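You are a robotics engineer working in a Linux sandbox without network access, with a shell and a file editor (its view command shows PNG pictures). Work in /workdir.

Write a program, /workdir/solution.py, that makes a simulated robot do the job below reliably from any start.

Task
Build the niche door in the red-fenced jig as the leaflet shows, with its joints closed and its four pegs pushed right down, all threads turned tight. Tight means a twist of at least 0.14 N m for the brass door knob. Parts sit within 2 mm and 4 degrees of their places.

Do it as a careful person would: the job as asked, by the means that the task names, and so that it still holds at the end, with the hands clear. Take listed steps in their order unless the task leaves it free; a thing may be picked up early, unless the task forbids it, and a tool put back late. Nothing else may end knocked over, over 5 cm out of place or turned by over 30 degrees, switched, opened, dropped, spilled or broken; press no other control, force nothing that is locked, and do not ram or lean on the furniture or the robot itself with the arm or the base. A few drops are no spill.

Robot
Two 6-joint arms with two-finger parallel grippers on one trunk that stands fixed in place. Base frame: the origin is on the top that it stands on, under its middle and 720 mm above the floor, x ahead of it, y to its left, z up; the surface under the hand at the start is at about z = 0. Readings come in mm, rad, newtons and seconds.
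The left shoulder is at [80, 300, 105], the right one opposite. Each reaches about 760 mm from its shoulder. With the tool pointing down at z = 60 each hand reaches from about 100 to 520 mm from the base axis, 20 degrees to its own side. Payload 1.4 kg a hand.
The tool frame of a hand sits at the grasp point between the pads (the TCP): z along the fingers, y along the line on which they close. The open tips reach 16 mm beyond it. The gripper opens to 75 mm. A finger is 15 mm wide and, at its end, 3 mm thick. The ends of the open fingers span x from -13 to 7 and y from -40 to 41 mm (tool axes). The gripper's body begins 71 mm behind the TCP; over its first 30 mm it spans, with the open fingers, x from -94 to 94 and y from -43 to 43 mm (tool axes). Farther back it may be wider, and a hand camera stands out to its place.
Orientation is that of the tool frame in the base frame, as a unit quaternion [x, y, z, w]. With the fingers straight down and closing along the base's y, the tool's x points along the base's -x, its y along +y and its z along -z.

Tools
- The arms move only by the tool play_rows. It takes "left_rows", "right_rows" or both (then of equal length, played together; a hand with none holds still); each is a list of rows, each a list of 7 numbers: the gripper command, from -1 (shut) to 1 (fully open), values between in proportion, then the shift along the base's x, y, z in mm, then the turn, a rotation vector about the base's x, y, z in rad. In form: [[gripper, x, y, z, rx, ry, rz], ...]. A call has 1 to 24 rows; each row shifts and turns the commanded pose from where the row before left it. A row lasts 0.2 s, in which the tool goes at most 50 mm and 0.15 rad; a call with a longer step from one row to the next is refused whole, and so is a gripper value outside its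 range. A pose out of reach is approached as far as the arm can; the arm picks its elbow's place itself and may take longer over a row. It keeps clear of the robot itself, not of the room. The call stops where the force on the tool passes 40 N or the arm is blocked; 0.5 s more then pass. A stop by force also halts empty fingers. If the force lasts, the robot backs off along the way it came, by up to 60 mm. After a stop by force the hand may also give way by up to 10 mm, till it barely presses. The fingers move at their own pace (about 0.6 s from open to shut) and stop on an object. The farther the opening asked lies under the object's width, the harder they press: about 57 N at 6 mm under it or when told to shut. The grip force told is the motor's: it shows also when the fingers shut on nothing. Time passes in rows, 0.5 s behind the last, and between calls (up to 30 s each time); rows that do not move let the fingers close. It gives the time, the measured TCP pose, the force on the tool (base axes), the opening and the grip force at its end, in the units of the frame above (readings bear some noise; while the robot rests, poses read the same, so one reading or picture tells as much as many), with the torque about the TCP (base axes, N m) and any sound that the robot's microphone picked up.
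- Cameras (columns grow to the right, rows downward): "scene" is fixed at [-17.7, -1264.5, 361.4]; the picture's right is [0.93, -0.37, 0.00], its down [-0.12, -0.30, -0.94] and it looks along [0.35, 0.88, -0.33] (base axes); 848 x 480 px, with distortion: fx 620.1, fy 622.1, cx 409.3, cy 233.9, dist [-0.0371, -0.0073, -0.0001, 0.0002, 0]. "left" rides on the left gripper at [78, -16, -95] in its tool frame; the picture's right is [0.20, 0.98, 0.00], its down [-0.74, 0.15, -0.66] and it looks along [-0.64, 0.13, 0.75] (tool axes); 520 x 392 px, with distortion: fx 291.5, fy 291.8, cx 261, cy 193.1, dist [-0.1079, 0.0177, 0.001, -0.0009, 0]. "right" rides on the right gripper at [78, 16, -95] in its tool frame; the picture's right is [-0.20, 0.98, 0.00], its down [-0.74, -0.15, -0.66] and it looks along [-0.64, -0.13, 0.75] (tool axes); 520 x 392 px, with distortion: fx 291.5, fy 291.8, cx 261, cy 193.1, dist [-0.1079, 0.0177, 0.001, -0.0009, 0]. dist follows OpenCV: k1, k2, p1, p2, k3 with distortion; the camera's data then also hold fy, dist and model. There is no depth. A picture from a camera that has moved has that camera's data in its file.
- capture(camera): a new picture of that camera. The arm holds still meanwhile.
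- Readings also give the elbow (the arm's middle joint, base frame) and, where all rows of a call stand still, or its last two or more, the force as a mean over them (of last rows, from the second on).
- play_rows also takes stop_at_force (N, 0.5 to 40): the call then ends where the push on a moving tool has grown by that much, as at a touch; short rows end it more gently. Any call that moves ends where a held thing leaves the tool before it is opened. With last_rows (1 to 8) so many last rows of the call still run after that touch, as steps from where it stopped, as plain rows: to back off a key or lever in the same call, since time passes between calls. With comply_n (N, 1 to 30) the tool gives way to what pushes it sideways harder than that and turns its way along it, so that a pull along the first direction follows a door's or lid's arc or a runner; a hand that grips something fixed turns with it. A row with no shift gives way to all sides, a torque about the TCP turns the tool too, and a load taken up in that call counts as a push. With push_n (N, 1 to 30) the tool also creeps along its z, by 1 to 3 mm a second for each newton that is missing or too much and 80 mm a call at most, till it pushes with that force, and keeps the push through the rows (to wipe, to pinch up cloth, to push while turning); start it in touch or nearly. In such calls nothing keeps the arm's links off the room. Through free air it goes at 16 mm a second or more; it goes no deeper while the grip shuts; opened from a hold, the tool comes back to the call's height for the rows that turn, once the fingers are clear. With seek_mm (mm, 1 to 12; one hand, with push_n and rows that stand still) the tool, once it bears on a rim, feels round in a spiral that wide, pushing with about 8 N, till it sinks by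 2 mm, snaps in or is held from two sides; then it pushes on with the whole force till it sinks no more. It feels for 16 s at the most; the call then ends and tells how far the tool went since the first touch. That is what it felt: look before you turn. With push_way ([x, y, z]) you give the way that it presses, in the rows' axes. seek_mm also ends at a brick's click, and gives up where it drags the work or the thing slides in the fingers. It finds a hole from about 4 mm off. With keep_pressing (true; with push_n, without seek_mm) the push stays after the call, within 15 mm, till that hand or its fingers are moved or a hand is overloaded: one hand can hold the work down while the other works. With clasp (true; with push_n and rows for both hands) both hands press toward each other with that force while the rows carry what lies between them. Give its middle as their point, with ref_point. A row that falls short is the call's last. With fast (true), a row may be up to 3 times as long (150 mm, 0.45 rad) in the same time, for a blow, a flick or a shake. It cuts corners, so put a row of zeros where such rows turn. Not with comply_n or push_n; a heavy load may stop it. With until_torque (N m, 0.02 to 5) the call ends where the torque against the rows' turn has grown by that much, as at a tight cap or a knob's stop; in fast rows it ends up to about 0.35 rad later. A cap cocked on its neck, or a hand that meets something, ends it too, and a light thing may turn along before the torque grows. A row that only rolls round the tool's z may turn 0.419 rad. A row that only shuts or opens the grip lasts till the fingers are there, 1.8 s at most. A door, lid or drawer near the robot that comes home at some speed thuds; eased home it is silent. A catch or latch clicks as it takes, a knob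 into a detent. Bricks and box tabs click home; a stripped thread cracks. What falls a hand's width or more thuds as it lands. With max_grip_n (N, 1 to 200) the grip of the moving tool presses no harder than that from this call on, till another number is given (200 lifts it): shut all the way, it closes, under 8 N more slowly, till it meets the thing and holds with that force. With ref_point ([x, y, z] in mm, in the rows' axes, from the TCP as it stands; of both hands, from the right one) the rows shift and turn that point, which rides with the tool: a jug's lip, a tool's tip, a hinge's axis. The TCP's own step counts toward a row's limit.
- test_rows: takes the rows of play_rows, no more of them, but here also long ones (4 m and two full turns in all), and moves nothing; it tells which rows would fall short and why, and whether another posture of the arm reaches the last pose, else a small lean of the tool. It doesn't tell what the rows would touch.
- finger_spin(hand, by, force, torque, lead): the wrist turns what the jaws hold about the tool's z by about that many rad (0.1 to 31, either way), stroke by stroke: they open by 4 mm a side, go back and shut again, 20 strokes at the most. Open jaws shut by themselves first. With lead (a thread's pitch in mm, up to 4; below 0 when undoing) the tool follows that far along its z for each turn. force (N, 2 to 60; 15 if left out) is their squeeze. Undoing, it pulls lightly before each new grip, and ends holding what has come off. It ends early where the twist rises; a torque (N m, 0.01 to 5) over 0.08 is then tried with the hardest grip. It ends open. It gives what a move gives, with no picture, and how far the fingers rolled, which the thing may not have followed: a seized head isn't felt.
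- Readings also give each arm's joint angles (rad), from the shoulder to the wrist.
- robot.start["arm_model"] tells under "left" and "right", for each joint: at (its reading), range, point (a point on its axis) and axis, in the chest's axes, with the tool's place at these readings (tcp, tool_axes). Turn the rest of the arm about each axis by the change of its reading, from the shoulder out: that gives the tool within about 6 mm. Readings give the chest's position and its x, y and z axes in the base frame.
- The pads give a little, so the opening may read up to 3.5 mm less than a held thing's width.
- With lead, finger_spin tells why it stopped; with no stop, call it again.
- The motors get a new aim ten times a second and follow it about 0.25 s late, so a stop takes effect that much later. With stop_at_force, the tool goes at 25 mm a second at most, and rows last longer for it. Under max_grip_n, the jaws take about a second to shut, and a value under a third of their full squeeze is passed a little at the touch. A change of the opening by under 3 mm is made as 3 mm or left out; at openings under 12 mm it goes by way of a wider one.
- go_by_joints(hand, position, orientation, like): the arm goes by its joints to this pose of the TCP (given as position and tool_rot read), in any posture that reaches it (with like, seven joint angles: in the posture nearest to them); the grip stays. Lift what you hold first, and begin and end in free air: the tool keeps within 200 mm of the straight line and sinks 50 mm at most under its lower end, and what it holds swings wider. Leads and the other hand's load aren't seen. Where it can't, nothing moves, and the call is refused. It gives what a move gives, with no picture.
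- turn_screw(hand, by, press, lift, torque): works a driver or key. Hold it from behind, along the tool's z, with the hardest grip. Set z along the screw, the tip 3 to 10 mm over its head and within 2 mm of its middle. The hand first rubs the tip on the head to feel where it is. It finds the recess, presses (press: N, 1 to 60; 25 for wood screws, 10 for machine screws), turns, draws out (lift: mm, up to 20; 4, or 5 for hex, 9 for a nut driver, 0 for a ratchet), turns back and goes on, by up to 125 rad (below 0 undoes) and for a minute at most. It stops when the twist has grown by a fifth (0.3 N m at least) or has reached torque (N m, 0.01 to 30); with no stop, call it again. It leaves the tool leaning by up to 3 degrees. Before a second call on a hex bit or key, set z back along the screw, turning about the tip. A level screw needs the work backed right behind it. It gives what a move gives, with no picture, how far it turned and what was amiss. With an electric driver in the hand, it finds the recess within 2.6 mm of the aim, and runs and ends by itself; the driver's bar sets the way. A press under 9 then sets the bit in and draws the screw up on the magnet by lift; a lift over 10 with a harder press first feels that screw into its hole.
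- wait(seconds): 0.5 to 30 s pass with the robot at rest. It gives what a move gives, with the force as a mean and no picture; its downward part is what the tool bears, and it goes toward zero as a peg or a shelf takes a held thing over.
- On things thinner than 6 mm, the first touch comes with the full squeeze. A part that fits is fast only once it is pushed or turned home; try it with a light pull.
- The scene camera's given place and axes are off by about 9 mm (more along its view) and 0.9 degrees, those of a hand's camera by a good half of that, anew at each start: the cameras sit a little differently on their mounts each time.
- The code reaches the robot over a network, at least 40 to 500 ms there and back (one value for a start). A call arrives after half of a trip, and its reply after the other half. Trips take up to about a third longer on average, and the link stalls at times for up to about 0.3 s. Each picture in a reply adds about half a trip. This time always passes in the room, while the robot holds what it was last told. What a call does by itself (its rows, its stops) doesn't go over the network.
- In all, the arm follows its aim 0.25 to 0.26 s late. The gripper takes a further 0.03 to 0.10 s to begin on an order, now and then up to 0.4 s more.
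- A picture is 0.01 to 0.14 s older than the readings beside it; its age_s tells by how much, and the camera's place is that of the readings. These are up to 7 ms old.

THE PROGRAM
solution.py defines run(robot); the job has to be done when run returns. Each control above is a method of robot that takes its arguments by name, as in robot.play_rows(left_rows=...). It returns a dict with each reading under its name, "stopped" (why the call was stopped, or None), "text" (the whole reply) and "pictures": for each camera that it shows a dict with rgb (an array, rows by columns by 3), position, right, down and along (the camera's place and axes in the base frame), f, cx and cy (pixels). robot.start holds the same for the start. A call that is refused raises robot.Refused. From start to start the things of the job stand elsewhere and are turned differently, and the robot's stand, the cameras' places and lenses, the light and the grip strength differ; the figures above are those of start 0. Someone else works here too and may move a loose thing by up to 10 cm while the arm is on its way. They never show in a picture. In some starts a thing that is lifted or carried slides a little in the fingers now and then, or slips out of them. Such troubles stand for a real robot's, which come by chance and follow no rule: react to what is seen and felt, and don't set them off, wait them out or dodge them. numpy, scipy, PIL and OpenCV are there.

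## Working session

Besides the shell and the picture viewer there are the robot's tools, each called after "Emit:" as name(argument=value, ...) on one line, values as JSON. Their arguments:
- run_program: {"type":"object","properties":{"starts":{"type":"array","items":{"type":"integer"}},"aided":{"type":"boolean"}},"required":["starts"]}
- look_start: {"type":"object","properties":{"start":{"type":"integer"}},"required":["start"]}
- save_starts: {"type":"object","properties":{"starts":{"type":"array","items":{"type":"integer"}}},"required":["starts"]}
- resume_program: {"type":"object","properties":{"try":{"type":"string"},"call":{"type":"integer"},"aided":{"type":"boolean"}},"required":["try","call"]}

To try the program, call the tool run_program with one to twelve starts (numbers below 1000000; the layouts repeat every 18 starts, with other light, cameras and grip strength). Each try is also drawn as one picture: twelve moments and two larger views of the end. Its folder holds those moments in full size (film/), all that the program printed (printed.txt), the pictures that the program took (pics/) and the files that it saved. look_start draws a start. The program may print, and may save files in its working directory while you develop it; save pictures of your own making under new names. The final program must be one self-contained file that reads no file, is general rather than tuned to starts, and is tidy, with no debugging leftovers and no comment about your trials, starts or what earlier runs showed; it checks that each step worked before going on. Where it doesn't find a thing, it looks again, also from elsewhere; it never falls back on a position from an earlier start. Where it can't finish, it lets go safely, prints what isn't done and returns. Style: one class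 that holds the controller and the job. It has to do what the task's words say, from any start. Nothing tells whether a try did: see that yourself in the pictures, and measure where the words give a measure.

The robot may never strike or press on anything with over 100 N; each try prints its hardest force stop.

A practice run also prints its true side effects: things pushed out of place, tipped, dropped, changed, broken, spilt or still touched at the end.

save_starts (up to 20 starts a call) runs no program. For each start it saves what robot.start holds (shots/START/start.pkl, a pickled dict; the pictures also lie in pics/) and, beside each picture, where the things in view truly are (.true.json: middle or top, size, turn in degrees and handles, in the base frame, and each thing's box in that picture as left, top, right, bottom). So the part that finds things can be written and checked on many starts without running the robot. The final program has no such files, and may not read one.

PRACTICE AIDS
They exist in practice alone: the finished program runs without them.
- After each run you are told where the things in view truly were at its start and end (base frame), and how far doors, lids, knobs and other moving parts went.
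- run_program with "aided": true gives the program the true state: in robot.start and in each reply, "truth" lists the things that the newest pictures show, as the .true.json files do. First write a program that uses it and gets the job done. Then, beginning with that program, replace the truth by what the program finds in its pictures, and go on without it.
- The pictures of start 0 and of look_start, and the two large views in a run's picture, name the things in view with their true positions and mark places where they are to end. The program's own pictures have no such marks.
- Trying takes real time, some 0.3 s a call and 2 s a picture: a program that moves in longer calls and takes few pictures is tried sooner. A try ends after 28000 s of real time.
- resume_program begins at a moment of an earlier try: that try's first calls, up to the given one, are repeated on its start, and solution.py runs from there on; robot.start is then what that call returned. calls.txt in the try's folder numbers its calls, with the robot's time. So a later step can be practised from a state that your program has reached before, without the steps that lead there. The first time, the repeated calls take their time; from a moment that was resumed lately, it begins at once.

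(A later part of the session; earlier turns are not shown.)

```bash
cd /workdir/dev; cat p3_vision.py p4_class.py
```

```text
# ---------------------------------------------------------------- edge fitting

def pixels(lens, xy):
    """Pixel positions of normalised image points."""
    x, y = xy[..., 0], xy[..., 1]
    k1, k2, p1, p2 = lens["dist"][:4]
    r = x * x + y * y
    gain = 1 + r * (k1 + r * k2)
    return np.stack([lens["f"] * (x * gain + 2 * p1 * x * y + p2 * (r + 2 * x * x)) + lens["cx"],
                     lens["fy"] * (y * gain + p1 * (r + 2 * y * y) + 2 * p2 * x * y) + lens["cy"]], -1)


def sample(image, uv, outside=0):
    uv = uv.astype(np.float32)
    return cv2.remap(image, uv[..., 0], uv[..., 1], cv2.INTER_LINEAR, borderValue=outside)


def unmasked(lens, mount, opening):
    """1 where a hand camera looks past its own gripper."""
    mask = np.zeros(lens["rgb"].shape[:2], np.uint8)
    hulls = [box((-60, 8), (-30 - opening / 2, 30 + opening / 2), (-100, -63))]
    hulls += [np.vstack(pair) for finger in finger_sections(opening) for pair in zip(finger, finger[1:])]
    for corners in hulls:
        seen = carry(inv(mount), corners)
        xy = seen[:, :2] / seen[:, 2:]
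        xy = xy[ConvexHull(xy).vertices]
        xy = np.vstack([np.linspace(a, b, 6) for a, b in zip(xy, np.roll(xy, -1, 0))])
        cv2.fillPoly(mask, [np.round(pixels(lens, np.clip(xy, -1.2, 1.2))).astype(np.int32)], 1)
    return 1 - cv2.dilate(mask, cv2.getStructuringElement(cv2.MORPH_ELLIPSE, (9, 9))).astype(np.float32)


def cast(origin, rays, scene):
    """Distance and expected colour of what each ray hits in a scene of (shape, pose) on the table."""
    distance = np.where(rays[:, 2] < -1e-3, -origin[2] / np.minimum(rays[:, 2], -1e-3), 1e6)
    material, facing_up = np.full(len(rays), TABLE), np.ones(len(rays))
    for shape, T in scene:
        start, local = (origin - T[:3, 3]) @ T[:3, :3], rays @ T[:3, :3]
        for solid in shape.solids:
            away = solid.centre - start
            along = local @ away
            near = np.flatnonzero((away @ away - along ** 2 < solid.radius ** 2) & (along - solid.radius < distance))
            if not len(near):
                continue
            slope = local[near] @ solid.faces[:, :3].T + 1e-12
            crossing = -(solid.faces[:, :3] @ start + solid.faces[:, 3]) / slope
            entries = np.where(slope < 0, crossing, -1e9)
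            entry = entries.max(1)
            hit = (entry < np.where(slope > 0, crossing, 1e9).min(1)) & (entry > 0) & (entry < distance[near])
            distance[near[hit]], material[near[hit]] = entry[hit], solid.material
            facing_up[near[hit]] = solid.faces[entries.argmax(1)[hit], :3] @ T[2, :3]
    return distance, COLOURS[material] * (0.62 + 0.38 * np.clip(facing_up, 0, 1))[:, None]


def image_edges(camera, points, tangents):
    """Depth, normalised image point and image normal of edge points."""
    seen, along = (points - camera[:3, 3]) @ camera[:3, :3], tangents @ camera[:3, :3]
    depth = np.maximum(seen[:, 2:], 1.0)
    xy = seen[:, :2] / depth
    return depth, xy, unit((along[:, :2] - xy * along[:, 2:])[:, ::-1] * [-1, 1])


def visible_edges(view, camera, shape, T, scene):
    """Indices of a shape's edge points that should show, and the step in colour expected across each."""
    if not shape.solids:
        return np.arange(len(shape.points)), shape.contrast
    origin, points = camera[:3, 3], carry(T, shape.points)
    toward = (origin - points) @ T[:3, :3]
    a, b = (shape.face_a * toward).sum(1), (shape.face_b * toward).sum(1)
    sharp = (a * b < 0) | ((a > 0) & (b > 0) & ((shape.face_a * shape.face_b).sum(1) < 0.55))
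    depth, xy, normals = image_edges(camera, points, shape.tangents @ T[:3, :3].T)
    free = sample(view.free, pixels(view.lens, np.clip(xy, -2, 2))[None])[0] > 0.99
    shown = np.flatnonzero(sharp & free & (depth[:, 0] > 30) & (size(xy) < 1.35))
    beside = xy[shown] + np.array([-1.6, -0.15, 0.15, 1.6])[:, None, None] * normals[shown] / view.lens["f"]
    beside = beside.reshape(-1, 2)
    distance, colour = cast(origin, unit(np.c_[beside, np.ones(len(beside))]) @ camera[:3, :3].T, scene)
    distance, colour = distance.reshape(4, -1), colour.reshape(4, -1, 3)
    step = colour[2] - colour[1]
    keep = ((np.abs(distance[1:3].min(0) - size(points[shown] - origin)) < 2) & (size(step) > 15)
            & ((unit(colour[3] - colour[0]) * unit(step)).sum(1) > 0.9))
    return shown[keep], step[keep]


def match_edges(view, xy, normals, contrast, reach):
    """Searches each normal for the expected step in colour; gives the points found and their weights."""
    steps = np.arange(-np.ceil(reach.max()) - 3, np.ceil(reach.max()) + 3.1, 0.5)
    uv = pixels(view.lens, xy[:, None] + steps[:, None] * normals[:, None] / view.lens["f"])
    profile = np.einsum("nsc,nc->ns", sample(view.image, uv), unit(contrast))
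    slope = (profile[:, 4:] + profile[:, 3:-1] - profile[:, 1:-3] - profile[:, :-4]) / 2
    free = sample(view.free, uv) > 0.99
    steps, share = steps[2:-2], slope / size(contrast)[:, None]
    peak = free[:, 4:] & free[:, :-4] & (slope > 4) & (share > 0.12)
    peak[:, 1:-1] &= (slope[:, 1:-1] >= slope[:, 2:]) & (slope[:, 1:-1] > slope[:, :-2])
    peak[:, [0, -1]] = False
    score = peak * np.minimum(share, 0.7) * np.exp(-0.5 * (1.5 * steps / reach[:, None]) ** 2)
    rows, best = np.arange(len(xy)), np.clip(score.argmax(1), 1, len(steps) - 2)
    a, b, c = (slope[rows, best + k] for k in (-1, 0, 1))
    found = score[rows, best] > 1e-3
    offset = found * (steps[best] + 0.25 * (a - c) / np.minimum(a - 2 * b + c, -1e-6))
    return xy + normals * offset[:, None] / view.lens["f"], found * np.clip(b / 40, 0, 1)


def linearise(view, poses, owner, points, tangents):
    """Image points and normals of edge points, and how they move, in pixels, with the camera and the bodies."""
    camera, turns = poses[0], poses[owner, :3, :3]
    levers = np.einsum("nij,nj->ni", turns, points)
    points = levers + poses[owner, :3, 3]
    depth, xy, normals = image_edges(camera, points, np.einsum("nij,nj->ni", turns, tangents))
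    slope = (np.c_[normals, -(normals * xy).sum(1)] * view.lens["f"] / depth) @ camera[:3, :3].T
    jacobian = np.zeros((len(points), len(poses), 6))
    jacobian[:, 0] = -np.c_[slope, np.cross(points - camera[:3, 3], slope)]
    jacobian[np.arange(len(points)), owner] = np.c_[slope, np.cross(levers, slope)]
    return xy, normals, jacobian.reshape(len(points), -1)


def fit_edges(view, poses, shapes, scenery, prior, start):
    """Fits the camera (poses[0]) and the shapes (the other poses) to a picture, under a Gaussian prior."""
    step, eye, widest = start, np.eye(len(prior)), np.inf
    for limit in (30, 22, 15, 10, 6, 4, 2.5, 2):
        if limit > 1.6 * widest + 2.5:
            continue
        now = moved(poses, step.reshape(-1, 6))
        scene = list(zip(shapes, now[1:])) + scenery
        shown = [visible_edges(view, now[0], shape, T, scene) for shape, T in zip(shapes, now[1:])]
        owner = np.concatenate([np.full(len(index), k + 1) for k, (index, _) in enumerate(shown)])
        if len(owner) < 8:
            return None
        points = np.vstack([shape.points[index] for shape, (index, _) in zip(shapes, shown)])
        tangents = np.vstack([shape.tangents[index] for shape, (index, _) in zip(shapes, shown)])
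        xy, normals, jacobian = linearise(view, now, owner, points, tangents)
        doubt = 3 * np.sqrt(((jacobian @ prior) * jacobian).sum(1))
        widest, reach = doubt.max(), np.clip(doubt, 2, limit)
        targets, weights = match_edges(view, xy, normals, np.vstack([c for _, c in shown]), reach)
        scale = np.maximum(0.4, reach / 5)
        for _ in range(3):
            xy, normals, jacobian = linearise(view, moved(poses, step.reshape(-1, 6)), owner, points, tangents)
            miss = ((xy - targets) * normals).sum(1) * view.lens["f"]
            trust = weights / (scale ** 2 + miss ** 2) / 4
            information = jacobian.T @ (jacobian * trust[:, None])
            pull = np.linalg.solve(eye + information @ prior, information @ step - jacobian.T @ (trust * miss))
            step = prior @ pull
    good = (weights > 0) & (np.abs(miss) < 1)
    counts = np.bincount(owner, minlength=len(poses))[1:]
    hits = np.bincount(owner, good, len(poses))[1:]
    return Record(poses=moved(poses, step.reshape(-1, 6)), pull=pull, counts=counts, hits=hits,
                  shares=hits / np.maximum(counts, 1), surprise=pull @ step, xy=xy, good=good,
                  gain=np.linalg.solve(eye + information @ prior, information))


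# ---------------------------------------------------------------- the job

MAP_ORIGIN, MAP_CELL, MAP_SIZE = np.array([-150.0, -1100.0]), 2.0, (525, 1100)
WIDTHS = {"rail": 45.0, "studded stile": 45.0, "slat": 55.0, "peg": 10.0, "knob": 30.0}
TIP_HEIGHTS = {"rail": 8.7, "studded stile": 4.0, "slat": 3.0, "peg": 22.0, "knob": 9.0}
GRIP_SPANS = {"rail": 70.0, "studded stile": 90.0, "slat": 60.0}
ROUND = ("peg", "knob")
GRIP_ROOM = 20.0
LIGHT_GRIP = 8.0
REGRIP_COST = 4.5
RESTING = spread((1.5, 1.5, 0.1), (0.05, 0.05, 1.0))


def height_at(heights, points):
    cells = np.clip(((points[..., :2] - MAP_ORIGIN) / MAP_CELL + 0.5).astype(int), 0, np.array(MAP_SIZE) - 1)
    return heights[cells[..., 0], cells[..., 1]]


def tip_depth(pitch):
    """How far the fingertips lie below the TCP."""
    return 15.8 * np.cos(np.radians(pitch)) + 6.4 * np.sin(np.radians(np.maximum(pitch, -16)))


class DoorBuilder:
    """Holds the estimate of the scene, the arms' controller and the steps of the job."""

    def __init__(self, robot):
        self.robot, self.reading = robot, robot.start
        self.random = np.random.default_rng(0)
        self.covariance, self.arms, self.bodies = np.zeros((0, 0)), {}, []
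        chest = frame(robot.start["chest position"], robot.start["chest axes"])
        for hand in HANDS:
            arm = self.arms[hand] = arm_geometry(robot.start["arm_model"][hand], chest)
            arm.error, arm.slot = ERROR_MEAN.copy(), self.allot(ERROR_SPREAD)
            arm.grip, arm.read, arm.aim = 1.0, arm.tool, None
            arm.camera = self.new_body("camera", nominal_mount(hand), spread((5.5, 3, 5), 0.7), hand)
            self.take_reading(hand, robot.start)
        self.jig, self.grooved, self.studded, self.knob, self.leaflet = (
            self.new_body(kind) for kind in ("jig", "grooved stile", "studded stile", "knob", "leaflet"))
        self.rails, self.slats, self.pegs = (
            [self.new_body(kind) for _ in range(count)] for kind, count in (("rail", 2), ("slat", 3), ("peg", 4)))

    # ---- the estimate

    def allot(self, deviations):
        used = len(self.covariance)
        self.covariance = np.pad(self.covariance, (0, len(deviations)))
        self.covariance[used:, used:] = np.diag(deviations ** 2)
        return np.arange(used, len(self.covariance))

    def new_body(self, kind, T=None, deviations=np.zeros(6), holder=None):
        """A body's T is its pose in its holder's tool frame, else in the base frame; None until it is found."""
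        self.bodies.append(Record(kind=kind, shape=SHAPES.get(kind), T=T, holder=holder, slot=self.allot(deviations),
                                  fitted=False))
        return self.bodies[-1]

    def assume(self, body, T, deviations, holder=None):
        body.T, body.holder = T, holder
        self.covariance[body.slot] = self.covariance[:, body.slot] = 0
        self.loosen(body.slot, deviations)

    def loosen(self, slot, deviations):
        self.covariance[slot, slot] += deviations ** 2

    def take_reading(self, hand, reading):
        """Moves an arm's estimate to a reading; what was known of its slack fades with the distance."""
        arm = self.arms[hand]
        read = pose(reading[hand + "_position"], Rotation.from_quat(reading[hand + "_tool_rot"]).as_rotvec())
        step, slack = between(arm.read, read), arm.slot[18:]
        kept = np.exp(-(size(step[:3]) + 200 * size(step[3:])) / 60)
        arm.error[18:] *= kept
        self.covariance[slack] *= kept
        self.covariance[:, slack] *= kept
        self.loosen(slack, SLACK * np.sqrt(1 - kept ** 2))
        arm.read, arm.q = read, np.array(reading[hand + "_joint angles"])[JOINTS]
        arm.opening, arm.force = reading[hand + "_grip_width"], np.array(reading[hand + "_ft_force"])

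    def tool(self, hand):
        return true_tool(self.arms[hand], self.arms[hand].error)

    def where(self, body):
        return body.T if body.holder is None else self.tool(body.holder) @ body.T

    def known(self):
        return [body for body in self.bodies if body.T is not None and body.shape and body.shape.solids]

    def held(self, hand):
        return next((body for body in self.known() if body.holder == hand), None)

    def sensitivity(self, body):
        """How a body's pose in the base frame depends on the filter's state."""
        rows = np.zeros((6, len(self.covariance)))
        rows[:, body.slot] = np.eye(6)
        if body.holder:
            arm, tool = self.arms[body.holder], self.tool(body.holder)
            nudged = true_tool(arm, arm.error + 1e-5 * np.eye(len(arm.error))) @ body.T
            rows[:, arm.slot] = between(tool @ body.T, nudged).T / 1e-5
            rows[:, body.slot] = np.kron(np.eye(2), tool[:3, :3])
        return rows

    def fit(self, view, bodies, starts=1):
        """The best fit of these bodies to a view, from one or several starting guesses."""
        members = [self.arms[view.hand].camera] + bodies
        poses = np.array([self.where(body) for body in members])
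        rows = np.vstack([self.sensitivity(body) for body in members])
        prior = rows @ self.covariance @ rows.T + np.diag(np.tile(spread(0.1, 0.04), len(members)) ** 2)
        scenery = [(body.shape, self.where(body)) for body in self.known() if not any(body is b for b in bodies)]
        best = None
        for attempt in range(starts):
            start = np.linalg.cholesky(prior) @ self.random.normal(size=len(prior)) * (attempt > 0)
            fit = fit_edges(view, poses, [body.shape for body in bodies], scenery, prior, start)
            if fit:
                fit.rows, fit.bodies = rows, bodies
                fit.score = fit.hits.sum() - 0.3 * (fit.counts - fit.hits).sum() - fit.surprise / 2
                best = fit if best is None or fit.score > best.score else best
                if (best.hits >= 0.75 * best.counts).all():
                    break
        return best

    def accept(self, fit):
        link = self.covariance @ fit.rows.T
        change = link @ fit.pull
        self.covariance -= link @ fit.gain @ link.T
        self.covariance = (self.covariance + self.covariance.T) / 2
        for arm in self.arms.values():
            arm.error += change[arm.slot]
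        for body in self.bodies:
            if body.T is not None:
                body.T = moved(body.T, change[body.slot])

    def make_view(self, hand, picture, reading):
        free = unmasked(picture, self.arms[hand].camera.T, reading[hand + "_grip_width"])
        return Record(hand=hand, lens=picture, reading=reading, image=picture["rgb"].astype(np.float32), free=free)

    def calibrate_mount(self, hand, picture):
        """Finds where the camera sits on the hand from the outline of the open fingers."""
        fingers = self.new_body("fingers", np.eye(4), holder=hand)
        fingers.shape = finger_outline(self.arms[hand].opening)
        view = self.make_view(hand, picture, self.reading)
        view.free[:] = 1
        fit = self.fit(view, [fingers], starts=12)
        if fit and fit.shares[0] > 0.6:
            self.accept(fit)
            return True
        return False

    def study(self, view, starts=1):
        """Refines the estimate with a view; gives the bodies that it confirms."""
        self.take_reading(view.hand, view.reading)
        camera = self.where(self.arms[view.hand].camera)
        scene = [(body.shape, self.where(body)) for body in self.known()]
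        bodies = [body for body, (shape, T) in zip(self.known(), scene) if body is not self.leaflet
                  and len(visible_edges(view, camera, shape, T, scene)[0]) >= 12]
        while bodies:
            fit = self.fit(view, bodies, starts)
            if fit is None:
                break
            if fit.shares.min() >= 0.5:
                self.accept(fit)
                return bodies
            bodies = [body for body, share in zip(bodies, fit.shares) if share >= 0.5 or share > fit.shares.min() + 0.2]
        return []

    def capture(self, hand):
        return self.make_view(hand, self.robot.capture(camera=hand)["pictures"][hand], self.reading)

    def look(self, hand, part=None, starts=1):
        """Takes a picture and learns from it; tells whether it confirms the part."""
        return any(part is None or body is part for body in self.study(self.capture(hand), starts))

    # ---- room to move

    def heights(self, without=None, margin=4.0):
        """A map of how high things stand on the table, widened by a margin."""
        heights = np.zeros(MAP_SIZE, np.float32)
        solids = [carry(body.T, solid.corners) for body in self.known() if body is not without and not body.holder
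                  for solid in body.shape.solids]
        solids += [lathe([(radius, top)], *arm.base[:2]) for arm in self.arms.values()
                   for radius, top in ((75, 8), (50, 130))]
        for corners in sorted(solids, key=lambda c: c[:, 2].max()):
            cells = np.round((corners[:, :2] - MAP_ORIGIN) / MAP_CELL).astype(np.int32)[:, ::-1]
            cv2.fillConvexPoly(heights, cv2.convexHull(cells.copy()), float(corners[:, 2].max()))
        width = 2 * int(margin / MAP_CELL) + 1
        return cv2.dilate(heights, cv2.getStructuringElement(cv2.MORPH_ELLIPSE, (width, width)))

    def clearance(self, hand, tools, opening, heights, load=None):
        """How far the hand, its wrist and what it carries stay above everything, at these tool poses."""
        arm, points = self.arms[hand], hand_points(opening)
        if load:
            points = np.vstack([points, carry(load.T, load.shape.points[::5])])
        wrist, z = spot(tools, arm.wrist), tools[..., :3, 2]
        side = np.cross(UP, unit((wrist - arm.base) * [1, 1, 0]))
        motor = [wrist + 115 * unit(np.cross(z, side)) + 30 * (z + k * side) for k in (-1, 1)]
        points = np.concatenate([carry(tools, points), np.stack(motor, -2)], -2)
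        return (points[..., 2] - height_at(heights, points)).min(-1)

    # ---- motion

    def note(self, reply):
        self.reading = {**self.reading, **reply}
        for hand in HANDS:
            self.take_reading(hand, self.reading)
        return reply["stopped"]

    def play(self, hand, steps, **options):
        """Plays steps of the commanded pose."""
        rows = [[self.arms[hand].grip, *map(float, step)] for step in steps]
        for first in range(0, len(rows), 24):
            stopped = self.note(self.robot.play_rows(**{hand + "_rows": rows[first:first + 24]}, **options))
            if stopped:
                self.arms[hand].aim = None
                raise RuntimeError(f"the {hand} arm was stopped: {stopped}")

    def press(self, hand, *path, force=np.zeros(3), stride=6.0):
        """Follows a path in touch with things, pressing with a force where they hold the tool to the path."""
        arm = self.arms[hand]
        aims = posture(arm, np.array([self.tool(hand), *path]))
        aims[1:] += strain(arm, aims[-1], force)
        aims[0] = aims[0] if arm.aim is None else arm.aim
        aims = np.clip(aims, *arm.limits.T)
        reads = forward(arm, aims)[-1]
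        steps = between(reads[:-1], reads[1:])
        parts = np.maximum(size(steps[:, :3]) / stride, size(steps[:, 3:]) / 0.12).astype(int) + 1
        arm.aim = aims[-1]
        self.play(hand, np.repeat(steps / parts[:, None], parts, axis=0))

    def glide(self, hand, *path, stride=20.0):
        """Moves through free air."""
        self.press(hand, *path, stride=stride)
        self.arms[hand].aim = None

    def settle(self, hand, target, within=1.0):
        """Goes to a pose close by and takes out what the soft joints leave over; False if something is in the way."""
        free = self.arms[hand].force
        for attempt in range(4):
            miss = between(self.tool(hand), target)
            if size(miss[:3]) < within and size(miss[3:]) < np.radians(0.4 * within):
                break
            self.glide(hand, moved(target, -0.25 * miss * (attempt > 0)), stride=8.0)
            if self.arms[hand].force[2] - free[2] > 4.5 and self.tool(hand)[2, 3] > target[2, 3] + 2:
                return False
        return True

    def travel(self, hand, target):
        """Goes up as far as needed, across by the joints, and down to the target."""
        arm, load, start = self.arms[hand], self.held(hand), self.tool(hand)
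        heights, opening = self.heights(margin=10), 37.5 * (arm.grip + 1)
        opening = arm.opening if load else max(opening, arm.opening)
        for level in np.arange(min(start[2, 3], target[2, 3]), 260, 8):
            ends = np.array([moved(T, max(level - T[2, 3], 0) * UP) for T in (start, target)])
            first, last = inverse(arm, ends)
            count = int(max(np.abs(last - first) / [0.06, 0.06, 0.09, 0.1, 0.1, 0.1])) + 2
            path = forward(arm, np.linspace(first, last, count))[-1]
            path[:, 2, 3] = np.linspace(*ends[:, 2, 3], count)
            path[[0, -1]] = ends
            dense = np.concatenate([moved(path[:-1], t * between(path[:-1], path[1:])) for t in (0, 0.33, 0.67, 1)])
            if self.clearance(hand, dense, opening, heights, load).min() > 12:
                self.glide(hand, *path, target, stride=28.0 if load else 40.0)
                return
        raise RuntimeError(f"the {hand} arm has no free way")

    def set_opening(self, hand, opening, **options):
        self.arms[hand].grip = float(np.clip(opening / 37.5 - 1, -1, 1))
        self.play(hand, np.zeros((1, 6)), **options)

    def park(self, hand):
        arm, yaw = self.arms[hand], 80.0 if hand == "left" else -80.0
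        target = flat(*arm.base, yaw) @ pointing(210, 0, 130, 0, 5)
        if size(between(self.tool(hand), target)[:3]) > 30:
            self.travel(hand, target)

    def take_turn(self, hand):
        """Gets the other arm out of this one's way."""
        self.park(HANDS[1 - HANDS.index(hand)])
```

```bash
cd /workdir/dev; cat p5_handling.py p6_job.py p7_pegs.py
```

```text
    # ---- choosing grips

    def grips(self, part):
        """Tool poses in the part's frame with their costs, and the ways it may lie in the fingers when taken."""
        if part.kind in ROUND:
            offset, yaw, pitch = combinations([0], [0], [0, 8, 16, 24, 32, -10, -20])
            ways, way_costs = flat(yaw=np.arange(0, 360, 15)), np.zeros(24)
        else:
            offset, yaw, pitch = combinations(np.array([0, 0.4, -0.4, 0.8, -0.8]) * GRIP_SPANS[part.kind], [0, 180],
                                              [0, 10, 20, 28, -12])
            rolls = np.array([0, 5, -5, 10, -10])
            ways, way_costs = pose((0, 0, 9)) @ about(0, rolls) @ pose((0, 0, -9)), np.abs(rolls) / 4
        poses = pointing(offset, 0, 0, yaw, pitch) @ pose((0, 0, -9))
        poses[:, 2, 3] = TIP_HEIGHTS[part.kind] + tip_depth(pitch)
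        return Record(poses=poses, pitch=pitch, costs=np.abs(pitch) / 25 + np.abs(offset) / 40,
                      ways=ways, way_costs=way_costs)

    def effort(self, hand, tools, opening, heights):
        """How awkward these tool poses are for an arm; infinite where it cannot work there."""
        arm = self.arms[hand]
        room = np.minimum(leeway(arm, tools), leeway(arm, moved(tools, 35 * UP)))
        cost = np.where(room > 0.05, 0.12 / np.clip(room, 0.05, 0.4), np.inf)
        cost += np.maximum(170 - size((tools[..., :3, 3] - arm.base)[..., :2]), 0) / 15
        possible = np.isfinite(cost)
        if possible.any():
            free = self.clearance(hand, tools[possible], opening, heights) > -1
            cost[possible] += np.where(free, 0, np.inf)
        return cost

    def resting_places(self, part):
        """Free, level places on the table or the jig's plate: poses by position and yaw, and which are free."""
        x, y, yaw = (v.reshape(-1, 12) for v in
                     combinations(np.arange(170, 460, 45), np.arange(-470, 471, 45), np.arange(0, 360, 30)))
        under = height_at(self.heights(part, margin=16), carry(flat(x, y, 0, yaw), part.shape.points[::3]))
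        level = under.max(-1)
        free = (level - under.min(-1) < 0.5) & (level < PLATE_TOP + 1)
        rows = free.any(1)
        return flat(x, y, level, yaw)[rows], free[rows]

    def plan(self, parts, goals, upright=False):
        """The next carry: one of the parts to one of the goals, or else to a place where it can be taken anew.

        Each goal is a list of poses that the part must be brought to in one grip.
        """
        direct, indirect = [], []
        for part in parts:
            grips, heights, width = self.grips(part), self.heights(part), WIDTHS[part.kind]
            takes = part.T @ grips.ways[:, None] @ grips.poses
            starts, ends = {}, {}
            for hand in HANDS:
                start = self.effort(hand, takes, width + GRIP_ROOM, heights) + grips.way_costs[:, None]
                end = self.effort(hand, goals[:, :, None] @ grips.poses, width + 6, heights).max(1) + 1.5 * grips.costs
                end[:, upright & (grips.pitch != 0)] = np.inf
                end += 1.5 * ((goals[:, None, -1] @ grips.poses)[..., 1, 0] > 0.7) * (part.kind == "rail")
                starts[hand], ends[hand] = start, end
                grip = np.argmin(start.min(0) + end.min(0))
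                way, goal = start[:, grip].argmin(), end[:, grip].argmin()
                direct.append(Record(cost=start[way, grip] + end[goal, grip], part=part, hand=hand, goal=goal,
                                     way=grips.ways[way], hold=grips.poses[grip], rest=None))
            indirect.append((part, grips, heights, starts, ends))
        plans = direct
        if min(plan.cost for plan in direct) > REGRIP_COST:
            plans = direct + [plan for options in indirect for plan in self.stop_overs(goals, *options)]
        best = min(plans, key=lambda plan: plan.cost)
        return best if np.isfinite(best.cost) else None

    def stop_overs(self, goals, part, grips, heights, starts, ends):
        places, free = self.resting_places(part)
        if not len(places):
            return
        there = {hand: self.effort(hand, places[:, :, None] @ grips.poses, WIDTHS[part.kind] + GRIP_ROOM, heights)
                 + np.where(free, 0, np.inf)[..., None] for hand in HANDS}
        onward = np.min([(there[hand] + ends[hand].min(0)).min(-1) for hand in HANDS], axis=0)
        if part.kind in ROUND:
            onward = onward.min(1, keepdims=True)
        distance = size(places[..., :2, 3] - goals[:, 0, :2, 3].mean(0))
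        onward = np.minimum(onward, 30 + distance / 50) + distance / 400
        for hand in HANDS:
            cost = there[hand] + starts[hand].min(0) + grips.costs / 2 + onward[..., None]
            place, yaw, grip = np.unravel_index(cost.argmin(), cost.shape)
            way = starts[hand][:, grip].argmin()
            yield Record(cost=cost[place, yaw, grip] + REGRIP_COST - 1, part=part, hand=hand, goal=None,
                         way=grips.ways[way], hold=grips.poses[grip], rest=places[place, yaw])

    # ---- taking and putting down

    def fetch(self, parts, goals, upright=False):
        """Gets one of the parts into a grip that suits one of the goals; gives the plan that did it."""
        for _ in range(10):
            plan = self.plan(parts, goals, upright)
            if plan is None:
                raise RuntimeError(f"no {parts[0].kind} can be reached")
            if plan.part.kind in ROUND:
                plan.part.T, plan.way = plan.part.T @ plan.way, np.eye(4)
            if self.take(plan.hand, plan.part, plan.way @ plan.hold):
                if plan.rest is None:
                    return plan
                self.put_down(plan.hand, plan.part, plan.rest)
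        raise RuntimeError(f"the {parts[0].kind} could not be taken")

    def sight(self, hand, part):
        """Looks for a part where it is expected, and around there; tells whether it has kept its place."""
        before = part.T
        self.loosen(part.slot, spread((3, 3, 0), (0, 0, 0 if part.kind in ROUND else 2)))
        if not self.look(hand, part, starts=4):
            self.search(part)
            return False
        return size(between(before, part.T)[:3]) < 12

    def take(self, hand, part, grip):
        """Takes a part and lifts it a little; False if it has to be planned anew."""
        width = WIDTHS[part.kind]
        self.take_turn(hand)
        self.arms[hand].grip = (width + GRIP_ROOM) / 37.5 - 1
        self.travel(hand, moved(part.T @ grip, 35 * UP))
        if not self.sight(hand, part):
            return False
        self.settle(hand, moved(part.T @ grip, 30 * UP), within=2.0)
        self.glide(hand, moved(part.T @ grip, 4 * UP), stride=10.0)
        if not self.look(hand, part):
            self.rise(hand, 35)
            return False
        self.settle(hand, part.T @ grip)
        lying = inv(self.tool(hand)) @ part.T
        self.set_opening(hand, 0, max_grip_n=200)
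        if abs(self.arms[hand].opening - width + 1) > 3.5:
            self.set_opening(hand, width + GRIP_ROOM)
            self.rise(hand, 35)
            return False
        across = lying[:3, 1] * np.sign(lying[1, 1])
        if part.kind in ROUND:
            across = unit([0, 1, 0] - lying[:3, 2] * lying[1, 2])
        lying = pose((0, 0, 9), np.cross(across, [0, 1, 0])) @ pose((0, 0, -9)) @ lying
        lying[1, 3] = 0
        self.assume(part, lying, spread((1.5, 0.3, 1.5), (0.6, 1.5, 0.6)), hand)
        self.rise(hand, 20)
        return True

    def rise(self, hand, height):
        self.glide(hand, moved(self.tool(hand), height * UP), stride=12.0)

    def tool_for(self, part, T):
        """The tool pose that puts a held part at T."""
        return T @ inv(part.T)

    def check_hold(self, hand, part):
        """Measures how a held part lies in the fingers, where it may have slid."""
        self.loosen(part.slot, spread((1.5, 0.1, 1.5), (0.3, 1.5, 0.3)))
        return self.look(hand, part, starts=4)

    def let_go(self, hand, part, level, room=GRIP_ROOM):
        """Opens the fingers from a part that rests at the given level."""
        T = self.where(part)
        self.assume(part, flat(T[0, 3], T[1, 3], level, heading(T)), RESTING)
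        self.set_opening(hand, WIDTHS[part.kind] + room)

    def put_down(self, hand, part, T):
        self.travel(hand, self.tool_for(part, moved(T, 15 * UP)))
        self.check_hold(hand, part)
        self.settle(hand, self.tool_for(part, moved(T, 4 * UP)), within=1.2)
        self.glide(hand, self.tool_for(part, moved(T, -2 * UP)), stride=3.0)
        self.let_go(hand, part, T[2, 3])
        self.rise(hand, 35)
        self.look(hand, part)

    # ---- sliding the boards together

    def door(self):
        """The door's frame: on the plate under the grooved stile's middle, with the jig's axes."""
        return self.grooved.T @ flat(yaw=180)

    def offset(self, part, place):
        """How far a part is from its place in the door: shift in the door's axes, then turn."""
        return between(place, inv(self.door()) @ self.where(part))

    def review(self, hand, part):
        """Looks at the door after it was touched, which may have shifted its parts and bent the arm."""
        for body in self.known():
            if (body.fitted or body is part) and not body.holder:
                self.loosen(body.slot, spread((0.7, 1.5, 0), (0, 0, 0.4)))
        return self.look(hand, part, starts=4)

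    def lay_down(self, parts, place, run, short, aside=0.0):
        """Lays one of the parts on the plate, run mm before its place, in a grip that reaches to short mm before it.

        Gives the slide that starts there. The grip is left light, so that the part lies flat.
        """
        plan = self.fetch(parts, np.array([[self.door() @ pose((0, -gap, 0)) @ place for gap in (run, short)]]))
        hand, part = plan.hand, plan.part
        self.travel(hand, self.tool_for(part, self.door() @ pose((aside, -run, 14)) @ place))
        self.check_hold(hand, part)
        self.settle(hand, self.tool_for(part, self.door() @ pose((aside, -run, 10)) @ place), within=1.2)
        self.look(hand)
        slide = Record(hand=hand, part=part, door=self.door(), home=place @ inv(part.T), place=place)
        self.settle(hand, slide.door @ pose((aside, -run, 3)) @ slide.home)
        self.lean(slide, (aside, -run, 0), (0, 0, -2))
        self.play(hand, np.zeros((1, 6)), max_grip_n=LIGHT_GRIP)
        return slide

    def progress(self, slide):
        """Where the tool is, in the door's axes, from where it would be with the part at its place."""
        return between(slide.home, inv(slide.door) @ self.tool(slide.hand))[:3]

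    def lean(self, slide, offset, force, yaw=0.0, stride=6.0):
        """Sends the tool to an offset from the slide's end, pressing with a force; both are in the door's axes."""
        self.press(slide.hand, moved(slide.door @ pose(offset) @ slide.home, np.r_[0, 0, 0, np.radians(yaw) * UP]),
                   force=slide.door[:3, :3] @ force, stride=stride)
        self.debug(f"  lean {np.round(offset, 1)} {np.round(force, 1)} {yaw}", between(slide.home, inv(slide.door) @ self.tool(slide.hand)), True)

    def advance(self, slide, goal, sideways=0.0, aside=0.0):
        """Slides on in short pushes; tells whether the part got to the goal."""
        push = 1.5
        while push < 6:
            before = self.progress(slide)[1]
            self.lean(slide, (aside, min(before + 16, goal), 0), (sideways, push, -2))
            if self.progress(slide)[1] > goal - 2:
                return True
            push += 2 * (self.progress(slide)[1] < before + 3)
        return False

    def feel_in(self, slide, goal):
        """Slides on, swaying from side to side wherever the part catches; tells whether it got to the goal."""
        for sway in (2, -2, 3, -3, 4, -4, 5, -5):
            if self.advance(slide, goal):
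                return True
            caught = self.progress(slide)[1]
            self.lean(slide, (0, caught, 0), (0, 1, -2))
            self.lean(slide, (sway / 2, caught, 0), (sway, 2, -2))
        return False

    def leave(self, slide, room):
        """Lets go of the part where it is and lifts the hand."""
        here = self.progress(slide) * [1, 1, 0]
        self.lean(slide, here, (0, 0, 0))
        self.let_go(slide.hand, slide.part, PLATE_TOP, room)

    def slide_rail(self, rails, place):
        """Leads the tenon into the stile's groove, along it to the mortise, and home."""
        out = np.sign(place[0, 3])
        slide = self.lay_down(rails, place, 42, 0, -3.5 * out)
        self.advance(slide, -27, aside=-2.5 * out)
        for sideways in (3, 4.5, 6):
            here = self.progress(slide)[1]
            self.lean(slide, (0, here, 0), (sideways * out, 0, -2), yaw=-sideways * out / 1.5)
            self.lean(slide, (0, here + 4, 0), (sideways * out / 2, 3, -2), yaw=-sideways * out / 3)
            if self.advance(slide, 0, sideways=out):
                self.lean(slide, (0, 0, 0), (2 * out, 6, -2))
                break
        self.leave(slide, 12)
        here = self.progress(slide)[1]
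        self.lean(slide, (7 * out, here, 1), (2 * out, 0, 0))
        self.lean(slide, (out, here, 1), (0, 0, 0))
        self.glide(slide.hand, slide.door @ pose((out, here, 45)) @ slide.home, stride=10.0)
        self.review(slide.hand, slide.part)
        self.debug("left at", self.offset(slide.part, place))
        return slide.part

    def slide_board(self, boards, place, run, short):
        """Slides a slat or the studded stile in, as far as the leading finger has room."""
        slide = self.lay_down(boards, place, run, short)
        self.feel_in(slide, -short)
        self.leave(slide, 7)
        self.glide(slide.hand, slide.door @ pose(self.progress(slide) * [1, 1, 0] + 35 * UP) @ slide.home, stride=10.0)
        self.review(slide.hand, slide.part)
        self.debug("left at", self.offset(slide.part, place))
        return slide.part

    def stance(self, points, yaws, heights):
        """The hand and the tool's axes that bring the shut fingertips most easily to all of these points."""
        yaw, pitch = combinations(yaws, [0, 10, 20, 28])
        axes = pointing(0, 0, 0, yaw, pitch) @ pose((0, 0, -9))
        axes[:, 2, 3] = tip_depth(pitch)
        tools = pose(points)[:, None] @ axes
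        costs = np.array([self.effort(hand, tools, 0, heights).max(0) + pitch / 15 for hand in HANDS])
        if not np.isfinite(costs.min()):
            raise RuntimeError("a place on the door cannot be reached")
        hand, choice = np.unravel_index(costs.argmin(), costs.shape)
        return HANDS[hand], axes[choice]

    def push_home(self, part, place, back, push=10.0):
        """Pushes a part toward the grooved stile with the shut fingertips, which stand back mm behind its middle."""
        door, gap = self.door(), self.offset(part, place)[1]
        tip = place[:3, 3] + [0, -back, 3]
        hand, axes = self.stance(carry(door, [tip + [0, gap - 8, 0], tip - [0, 4, 0]]),
                                 heading(door) + np.array([0, 180]), self.heights(part))
        slide = Record(hand=hand, part=part, door=door, home=inv(door) @ pose(spot(door, tip)) @ axes)
        self.take_turn(hand)
        self.arms[hand].grip = -0.97
        self.travel(hand, door @ pose((0, gap - 9, 18)) @ slide.home)
        self.look(hand)
        self.settle(hand, door @ pose((0, gap - 9, 0)) @ slide.home, within=1.5)
        for force in (1.5, 4, push):
            while True:
                before = self.progress(slide)[1]
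                self.lean(slide, (0, min(before + 16, 0), 0), (0, force, 0))
                if not before + 3 < self.progress(slide)[1] < -3:
                    break
        reached = min(self.progress(slide)[1], 0)
        self.lean(slide, (0, reached - 6, 0), (0, 0, 0))
        self.glide(hand, door @ pose((0, reached - 8, 50)) @ slide.home)
        self.assume(part, door @ pose((0, reached, 0)) @ place, spread((1, 3, 0.1), (0.05, 0.05, 1)))
        self.review(hand, part)
        self.debug("pushed to", self.offset(part, place))

    def debug(self, what, step, quiet=False):
        (self.say if quiet else self.tell)(what, np.r_[step[:3], np.degrees(step[3:])].round(1))

    # ---- pegs and knob

    def bring_over(self, parts, place, hover, upright=False):
        """Holds one of the round parts hover mm over its place; gives the slide that leads down to it."""
        turns = place @ flat(yaw=np.arange(0, 360, 15))
        plan = self.fetch(parts, self.door() @ np.stack([moved(turns, hover * UP), turns], 1), upright)
        hand, part, place = plan.hand, plan.part, turns[plan.goal]
        self.travel(hand, self.tool_for(part, self.door() @ moved(place, (hover + 12) * UP)))
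        self.debug("held", between(part.T, part.T), True)
        before = part.T
        self.check_hold(hand, part)
        self.debug("hold", between(before, part.T))
        for _ in range(2):
            self.settle(hand, self.tool_for(part, self.door() @ moved(place, hover * UP)), within=0.7)
            self.look(hand)
        self.debug("hover", self.offset(part, place))
        return Record(hand=hand, part=part, door=self.door(), home=place @ inv(part.T), place=place)

    def sink(self, slide, rim, goal, aim=np.zeros(3)):
        """Lowers a part lightly from the rim to the goal, rubbing it to and fro where it stays; tells if it got there."""
        self.settle(slide.hand, slide.door @ pose(aim + (rim + 2) * UP) @ slide.home, within=0.8)
        self.lean(slide, aim + (rim - 2.5) * UP, (0, 0, 0), stride=3.0)
        centre = aim
        for stroke in range(14):
            before = self.progress(slide)
            self.lean(slide, before * [1, 1, 0] + (before[2] - 3 * (before[2] < rim - 4)) * UP, (0, 0, -2.5), stride=3.0)
            depth = self.progress(slide)[2]
            if depth < goal:
                return True
            if depth < rim - 4:
                centre = self.progress(slide) * [1, 1, 0]
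            if depth > before[2] - 1.5:
                way = spot(flat(yaw=stroke * 67.5), (1, 0, 0))
                for side, reach in ((1, 1), (-1, 1), (1, 0)):
                    self.lean(slide, centre + side * way * reach + depth * UP,
                              side * way * (0.8 + reach * (0.6 + stroke / 14)) - 2.5 * UP, stride=3.0)
                    if self.progress(slide)[2] < depth - 2:
                        break
        return False
```

```bash
cd /workdir/dev; cat devbot.py dbg.py show.py stiff.py; ls ../runs ../shots; ls ../shots/0 ../shots/0/pics
```

```text
"""dev subclass: logging, overlays, checkpoints, truth-based finding"""
import sys,os,time,json,traceback,copy
from dbg import *
import door
class Proxy:
    def __init__(s,robot,bot=None): s.r=robot;s.n=0;s.log=open('log.txt','a',buffering=1);s.truth={}
    def __getattr__(s,name):
        f=getattr(s.r,name)
        if name in('start','Refused'): return f
        def call(**k):
            r=f(**k);s.n+=1
            o={a:b for a,b in k.items() if not a.endswith('_rows')};h=k.get('hand') or k.get('camera') or('left' if 'left_rows' in k else 'right')
            if name=='play_rows':
                R=np.array(k[h+'_rows']);d=R[:,1:].sum(0);d[3:]*=57.3
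                s.log.write(f"#{s.n} t{r['clock']:.1f} {h[0]} n{len(R)} g{R[-1,0]:.2f} d{d} {o or ''} -> {np.array(r[h+'_position'])} F{np.array(r[h+'_ft_force'])} w{r[h+'_grip_width']} {r['stopped'] or ''}\n")
            elif name!='capture': s.log.write(f"#{s.n} {name} {o} {r['text'][:600]}\n")
            s.last=r
            if name!='capture': pickle.dump((s.n,name,k,{a:b for a,b in r.items() if a not in('pictures','truth')}),open('calls.pkl','ab'))
            if r.get('truth'): s.lasttruth=r['truth']
            return r
        return call
def truth_pose(t):
    k=t['name'];c=t['centre'];z=t['foot_top_z'][0]
    if 'leaflet' in k: return flat(c[0],c[1],0,t['yaw']+90)@pose((-96,0,0))
    return flat(c[0],c[1],z,t['yaw']+(0 if 'rail' in k or 'peg' in k or 'knob' in k else 90)+(180 if 'stile' in k and 0 else 0))
class Dev(DoorBuilder):
    def __init__(s,robot):
        super().__init__(Proxy(robot));s.np=0
    def say(s,*a): s.robot.log.write(' '.join(map(str,a))+'\n')
    def tell(s,*a): s.say(*a);print(*a)
    def accept(s,fit): super().accept(fit);s.lastfit=fit
    def fit(s,view,bodies,starts=1):
        f=super().fit(view,bodies,starts);s.tried=f
        if f is not None and (f.shares.min()<.5): s.say('      weak',[(b.kind,int(c),round(float(x),2)) for b,c,x in zip(f.bodies,f.counts,f.shares) if x<.5])
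        return f
    def capture(s,hand):
        v=super().capture(hand);s.np+=1;v.n=s.robot.n
        pickle.dump((hand,v.lens,{k:x for k,x in v.reading.items() if k.startswith(hand)}),open(f'v{v.n:03d}.pkl','wb'));return v
    def study(s,view,starts=1):
        s.lastfit=s.tried=None;s.take_reading(view.hand,view.reading);T0=s.tool(view.hand);out=super().study(view,starts);f=s.lastfit or s.tried
        n=getattr(view,'n',0);cv2.imwrite(f'o{n:03d}.jpg',overlay(view,f,1.5)[:,:,::-1])
        if s.lastfit: pickle.dump((f.poses,[b.kind for b in f.bodies],f.shares,view.free>0,[(b.kind,s.where(b)) for b in s.known() if not any(b is x for x in f.bodies)]),open(f'f{n:03d}.pkl','wb'))
        s.say(f'#{n} look',view.hand[0],'dtool',dsix(T0,s.tool(view.hand)),[(b.kind[:4],int(c),round(float(x),2)) for b,c,x in zip(f.bodies,f.counts,f.shares)] if s.lastfit else 'NOFIT')
        return out
    def rel(s,body): return six(inv(s.jig.T)@s.where(body))
    def plan(s,*a,**k):
        t=time.time();p=super().plan(*a,**k)
        if p: s.say('plan',p.part.kind,six(p.part.T)[[0,1,5]],p.hand,'cost',round(p.cost,1),'goal',p.goal,'rest',None if p.rest is None else six(p.rest)[[0,1,2,5]],'take',six(p.way@p.hold@about(1,180)),round(time.time()-t,1),'s')
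        return p
    def checkpoint(s,name):
        d={k:v for k,v in s.__dict__.items() if k not in('robot','lastfit','tried')};pickle.dump((s.robot.n,d),open(f'cp_{name}.pkl','wb'));s.say('checkpoint',name,'call',s.robot.n)
    @classmethod
    def resume(cls,robot,path):
        s=cls.__new__(cls);n,d=pickle.load(open(path,'rb'));s.__dict__.update(d);s.robot=Proxy(robot);s.robot.n=n
        for b in s.bodies:
            if b.kind in SHAPES: b.shape=SHAPES[b.kind]
        for a in s.arms.values(): a.aim=None
        s.note({**robot.start,'stopped':None});return s
    def truth_survey(s,start):
        T={}
        for c in('scene','left','right'):
            for t in json.load(open(f'/workdir/shots/{start%18}/pics/000_{c}.true.json'))['things']: T[t['name'],tuple(t['centre'])]=t
        for h in HANDS: s.calibrate_mount(h,s.robot.start['pictures'][h])
        for t in T.values():
            b=next(b for b in s.bodies if b.T is None and b.kind.split()[0] in t['name'])
            s.assume(b,truth_pose(t),spread((2,2,.1),(.05,.05,1)))
        s.assume(s.jig,s.grooved.T@flat(0,0,-12,0),spread((.5,.5,0),(0,0,.2)));s.grooved.T=s.jig.T@flat(0,0,12,180)
        y=s.jig.T[1,3]
        for h in HANDS:
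            arm=s.arms[h];s.take_turn(h)
            for dy in(0,-150):
                az=np.degrees(np.arctan2(y+dy-arm.base[1],280));d=np.hypot(y+dy-arm.base[1],280)
                s.travel(h,flat(*arm.base,az)@pointing(np.clip(d-30,200,400),0,130,0,15));s.study(s.capture(h),10)
    def search(s,part):
        s.tell('search',part.kind);T=[t for t in s.robot.lasttruth if part.kind.split()[0] in t['name']]
        others=[b for b in s.known() if b.kind==part.kind and b is not part]
        T=[t for t in T if all(size(b.T[:2,3]-t['centre'][:2])>15 for b in others)]
        t=min(T,key=lambda t:size(part.T[:2,3]-t['centre'][:2]));s.assume(part,truth_pose(t),spread((2,2,.1),(.05,.05,1)))
def start_number(): return int(os.getcwd().split('start')[-1].split('_')[0])
import numpy as np,cv2,pickle
from door import *
np.set_printoptions(precision=2,suppress=True,linewidth=170)
def overlay(view,fit,s=2):
    im=cv2.resize(view.lens['rgb'],None,fx=s,fy=s,interpolation=cv2.INTER_CUBIC)
    if fit is not None:
        for (u,v),g in zip(pixels(view.lens,fit.xy),fit.good):
            cv2.circle(im,(int(((u+.5)*s-.5)*8),int(((v+.5)*s-.5)*8)),7,(0,255,0) if g else (255,0,255),-1,cv2.LINE_AA,3)
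    return im[::-1,::-1]
def save(ims,f='/workdir/out/a.png',cols=2):
    ims=list(ims)
    while len(ims)%cols: ims.append(ims[0]*0)
    cv2.imwrite(f,np.vstack([np.hstack(ims[i:i+cols]) for i in range(0,len(ims),cols)])[:,:,::-1])
def six(T):
    r=Rotation.from_matrix(T[:3,:3]).as_euler('xyz',degrees=True);return np.r_[T[:3,3],r]
def dsix(A,B):
    d=between(A,B);d[3:]=np.degrees(d[3:]);return d
import sys,glob,cv2,numpy as np
d=glob.glob(f'/workdir/runs/{int(sys.argv[1]):03d}_start{sys.argv[2]}*')[0];ims=[]
for n in sys.argv[3:]:
    im=cv2.imread(f'{d}/o{int(n):03d}.jpg').copy();cv2.putText(im,n,(5,25),0,.9,(0,255,255),2);ims.append(im)
c=min(2,len(ims)) if len(ims)<5 else 3
if c==3: ims=[cv2.resize(i,(520,392),interpolation=cv2.INTER_AREA) for i in ims]
while len(ims)%c: ims.append(ims[0]*0)
cv2.imwrite('/workdir/out/a.png',np.vstack([np.hstack(ims[i:i+c]) for i in range(0,len(ims),c)]))
import sys,pickle
from dbg import *
def calls(run):
    f=open(run+'/calls.pkl','rb');out=[]
    while 1:
        try: out.append(pickle.load(f))
        except EOFError: return out
def jac(arm,q,point=(0,0,0)):
    T=forward(arm,q)[-1]@pose(point);return between(T,forward(arm,q+1e-6*np.eye(6))[-1]@pose(point)).T/1e-6
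if __name__=='__main__':
  st=pickle.load(open('/workdir/shots/0/start.pkl','rb'));chest=frame(st['chest position'],st['chest axes'])
  C=calls(sys.argv[1])
  for h in HANDS:
    arm=arm_geometry(st['arm_model'][h],chest);cmd=pose(st[h+'_position'],Rotation.from_quat(st[h+'_tool_rot']).as_rotvec());D=[]
    for n,name,k,r in C:
        if h+'_rows' not in k: continue
        for row in k[h+'_rows']: cmd=moved(cmd,row[1:])
        M=pose(r[h+'_position'],Rotation.from_quat(r[h+'_tool_rot']).as_rotvec())
        q=inverse(arm,M);dq=inverse(arm,cmd)-q
        w=np.r_[np.array(r[h+'_ft_force'])/1000,r[h+'_torque']];tau=-jac(arm,q).T@w
        D.append((dq,tau))
        if h=='right': print(n,np.round(dsix(M,cmd),1),np.array(r[h+'_ft_force']),'dq',np.degrees(dq).round(1),'tau',tau.round(1))
    D=np.array(D)
    for j in range(6):
        A=np.c_[D[:,0,j],np.ones(len(D))];c=np.linalg.lstsq(A,D[:,1,j],rcond=None)[0];print(h,j,c,'res',np.std(A@c-D[:,1,j]).round(3),'range',np.ptp(D[:,1,j]).round(2))
../runs:
002_start1
003_start0
004_start0
004_start2
004_start3
004_start6
005_start9
006_start0
007_start0
008_start0
009_start0
010_start0
011_start0
012_start0
013_start0
014_start0
015_start0
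016_start0
017_start0
018_start0

../shots:
0
1
10
11
12
13
14
15
16
17
2
3
4
5
6
7
8
9
../shots/0:
pics
start.pkl

../shots/0/pics:
000_left.json
000_left.png
000_left.true.json
000_right.json
000_right.png
000_right.true.json
000_scene.json
000_scene.png
000_scene.true.json
```

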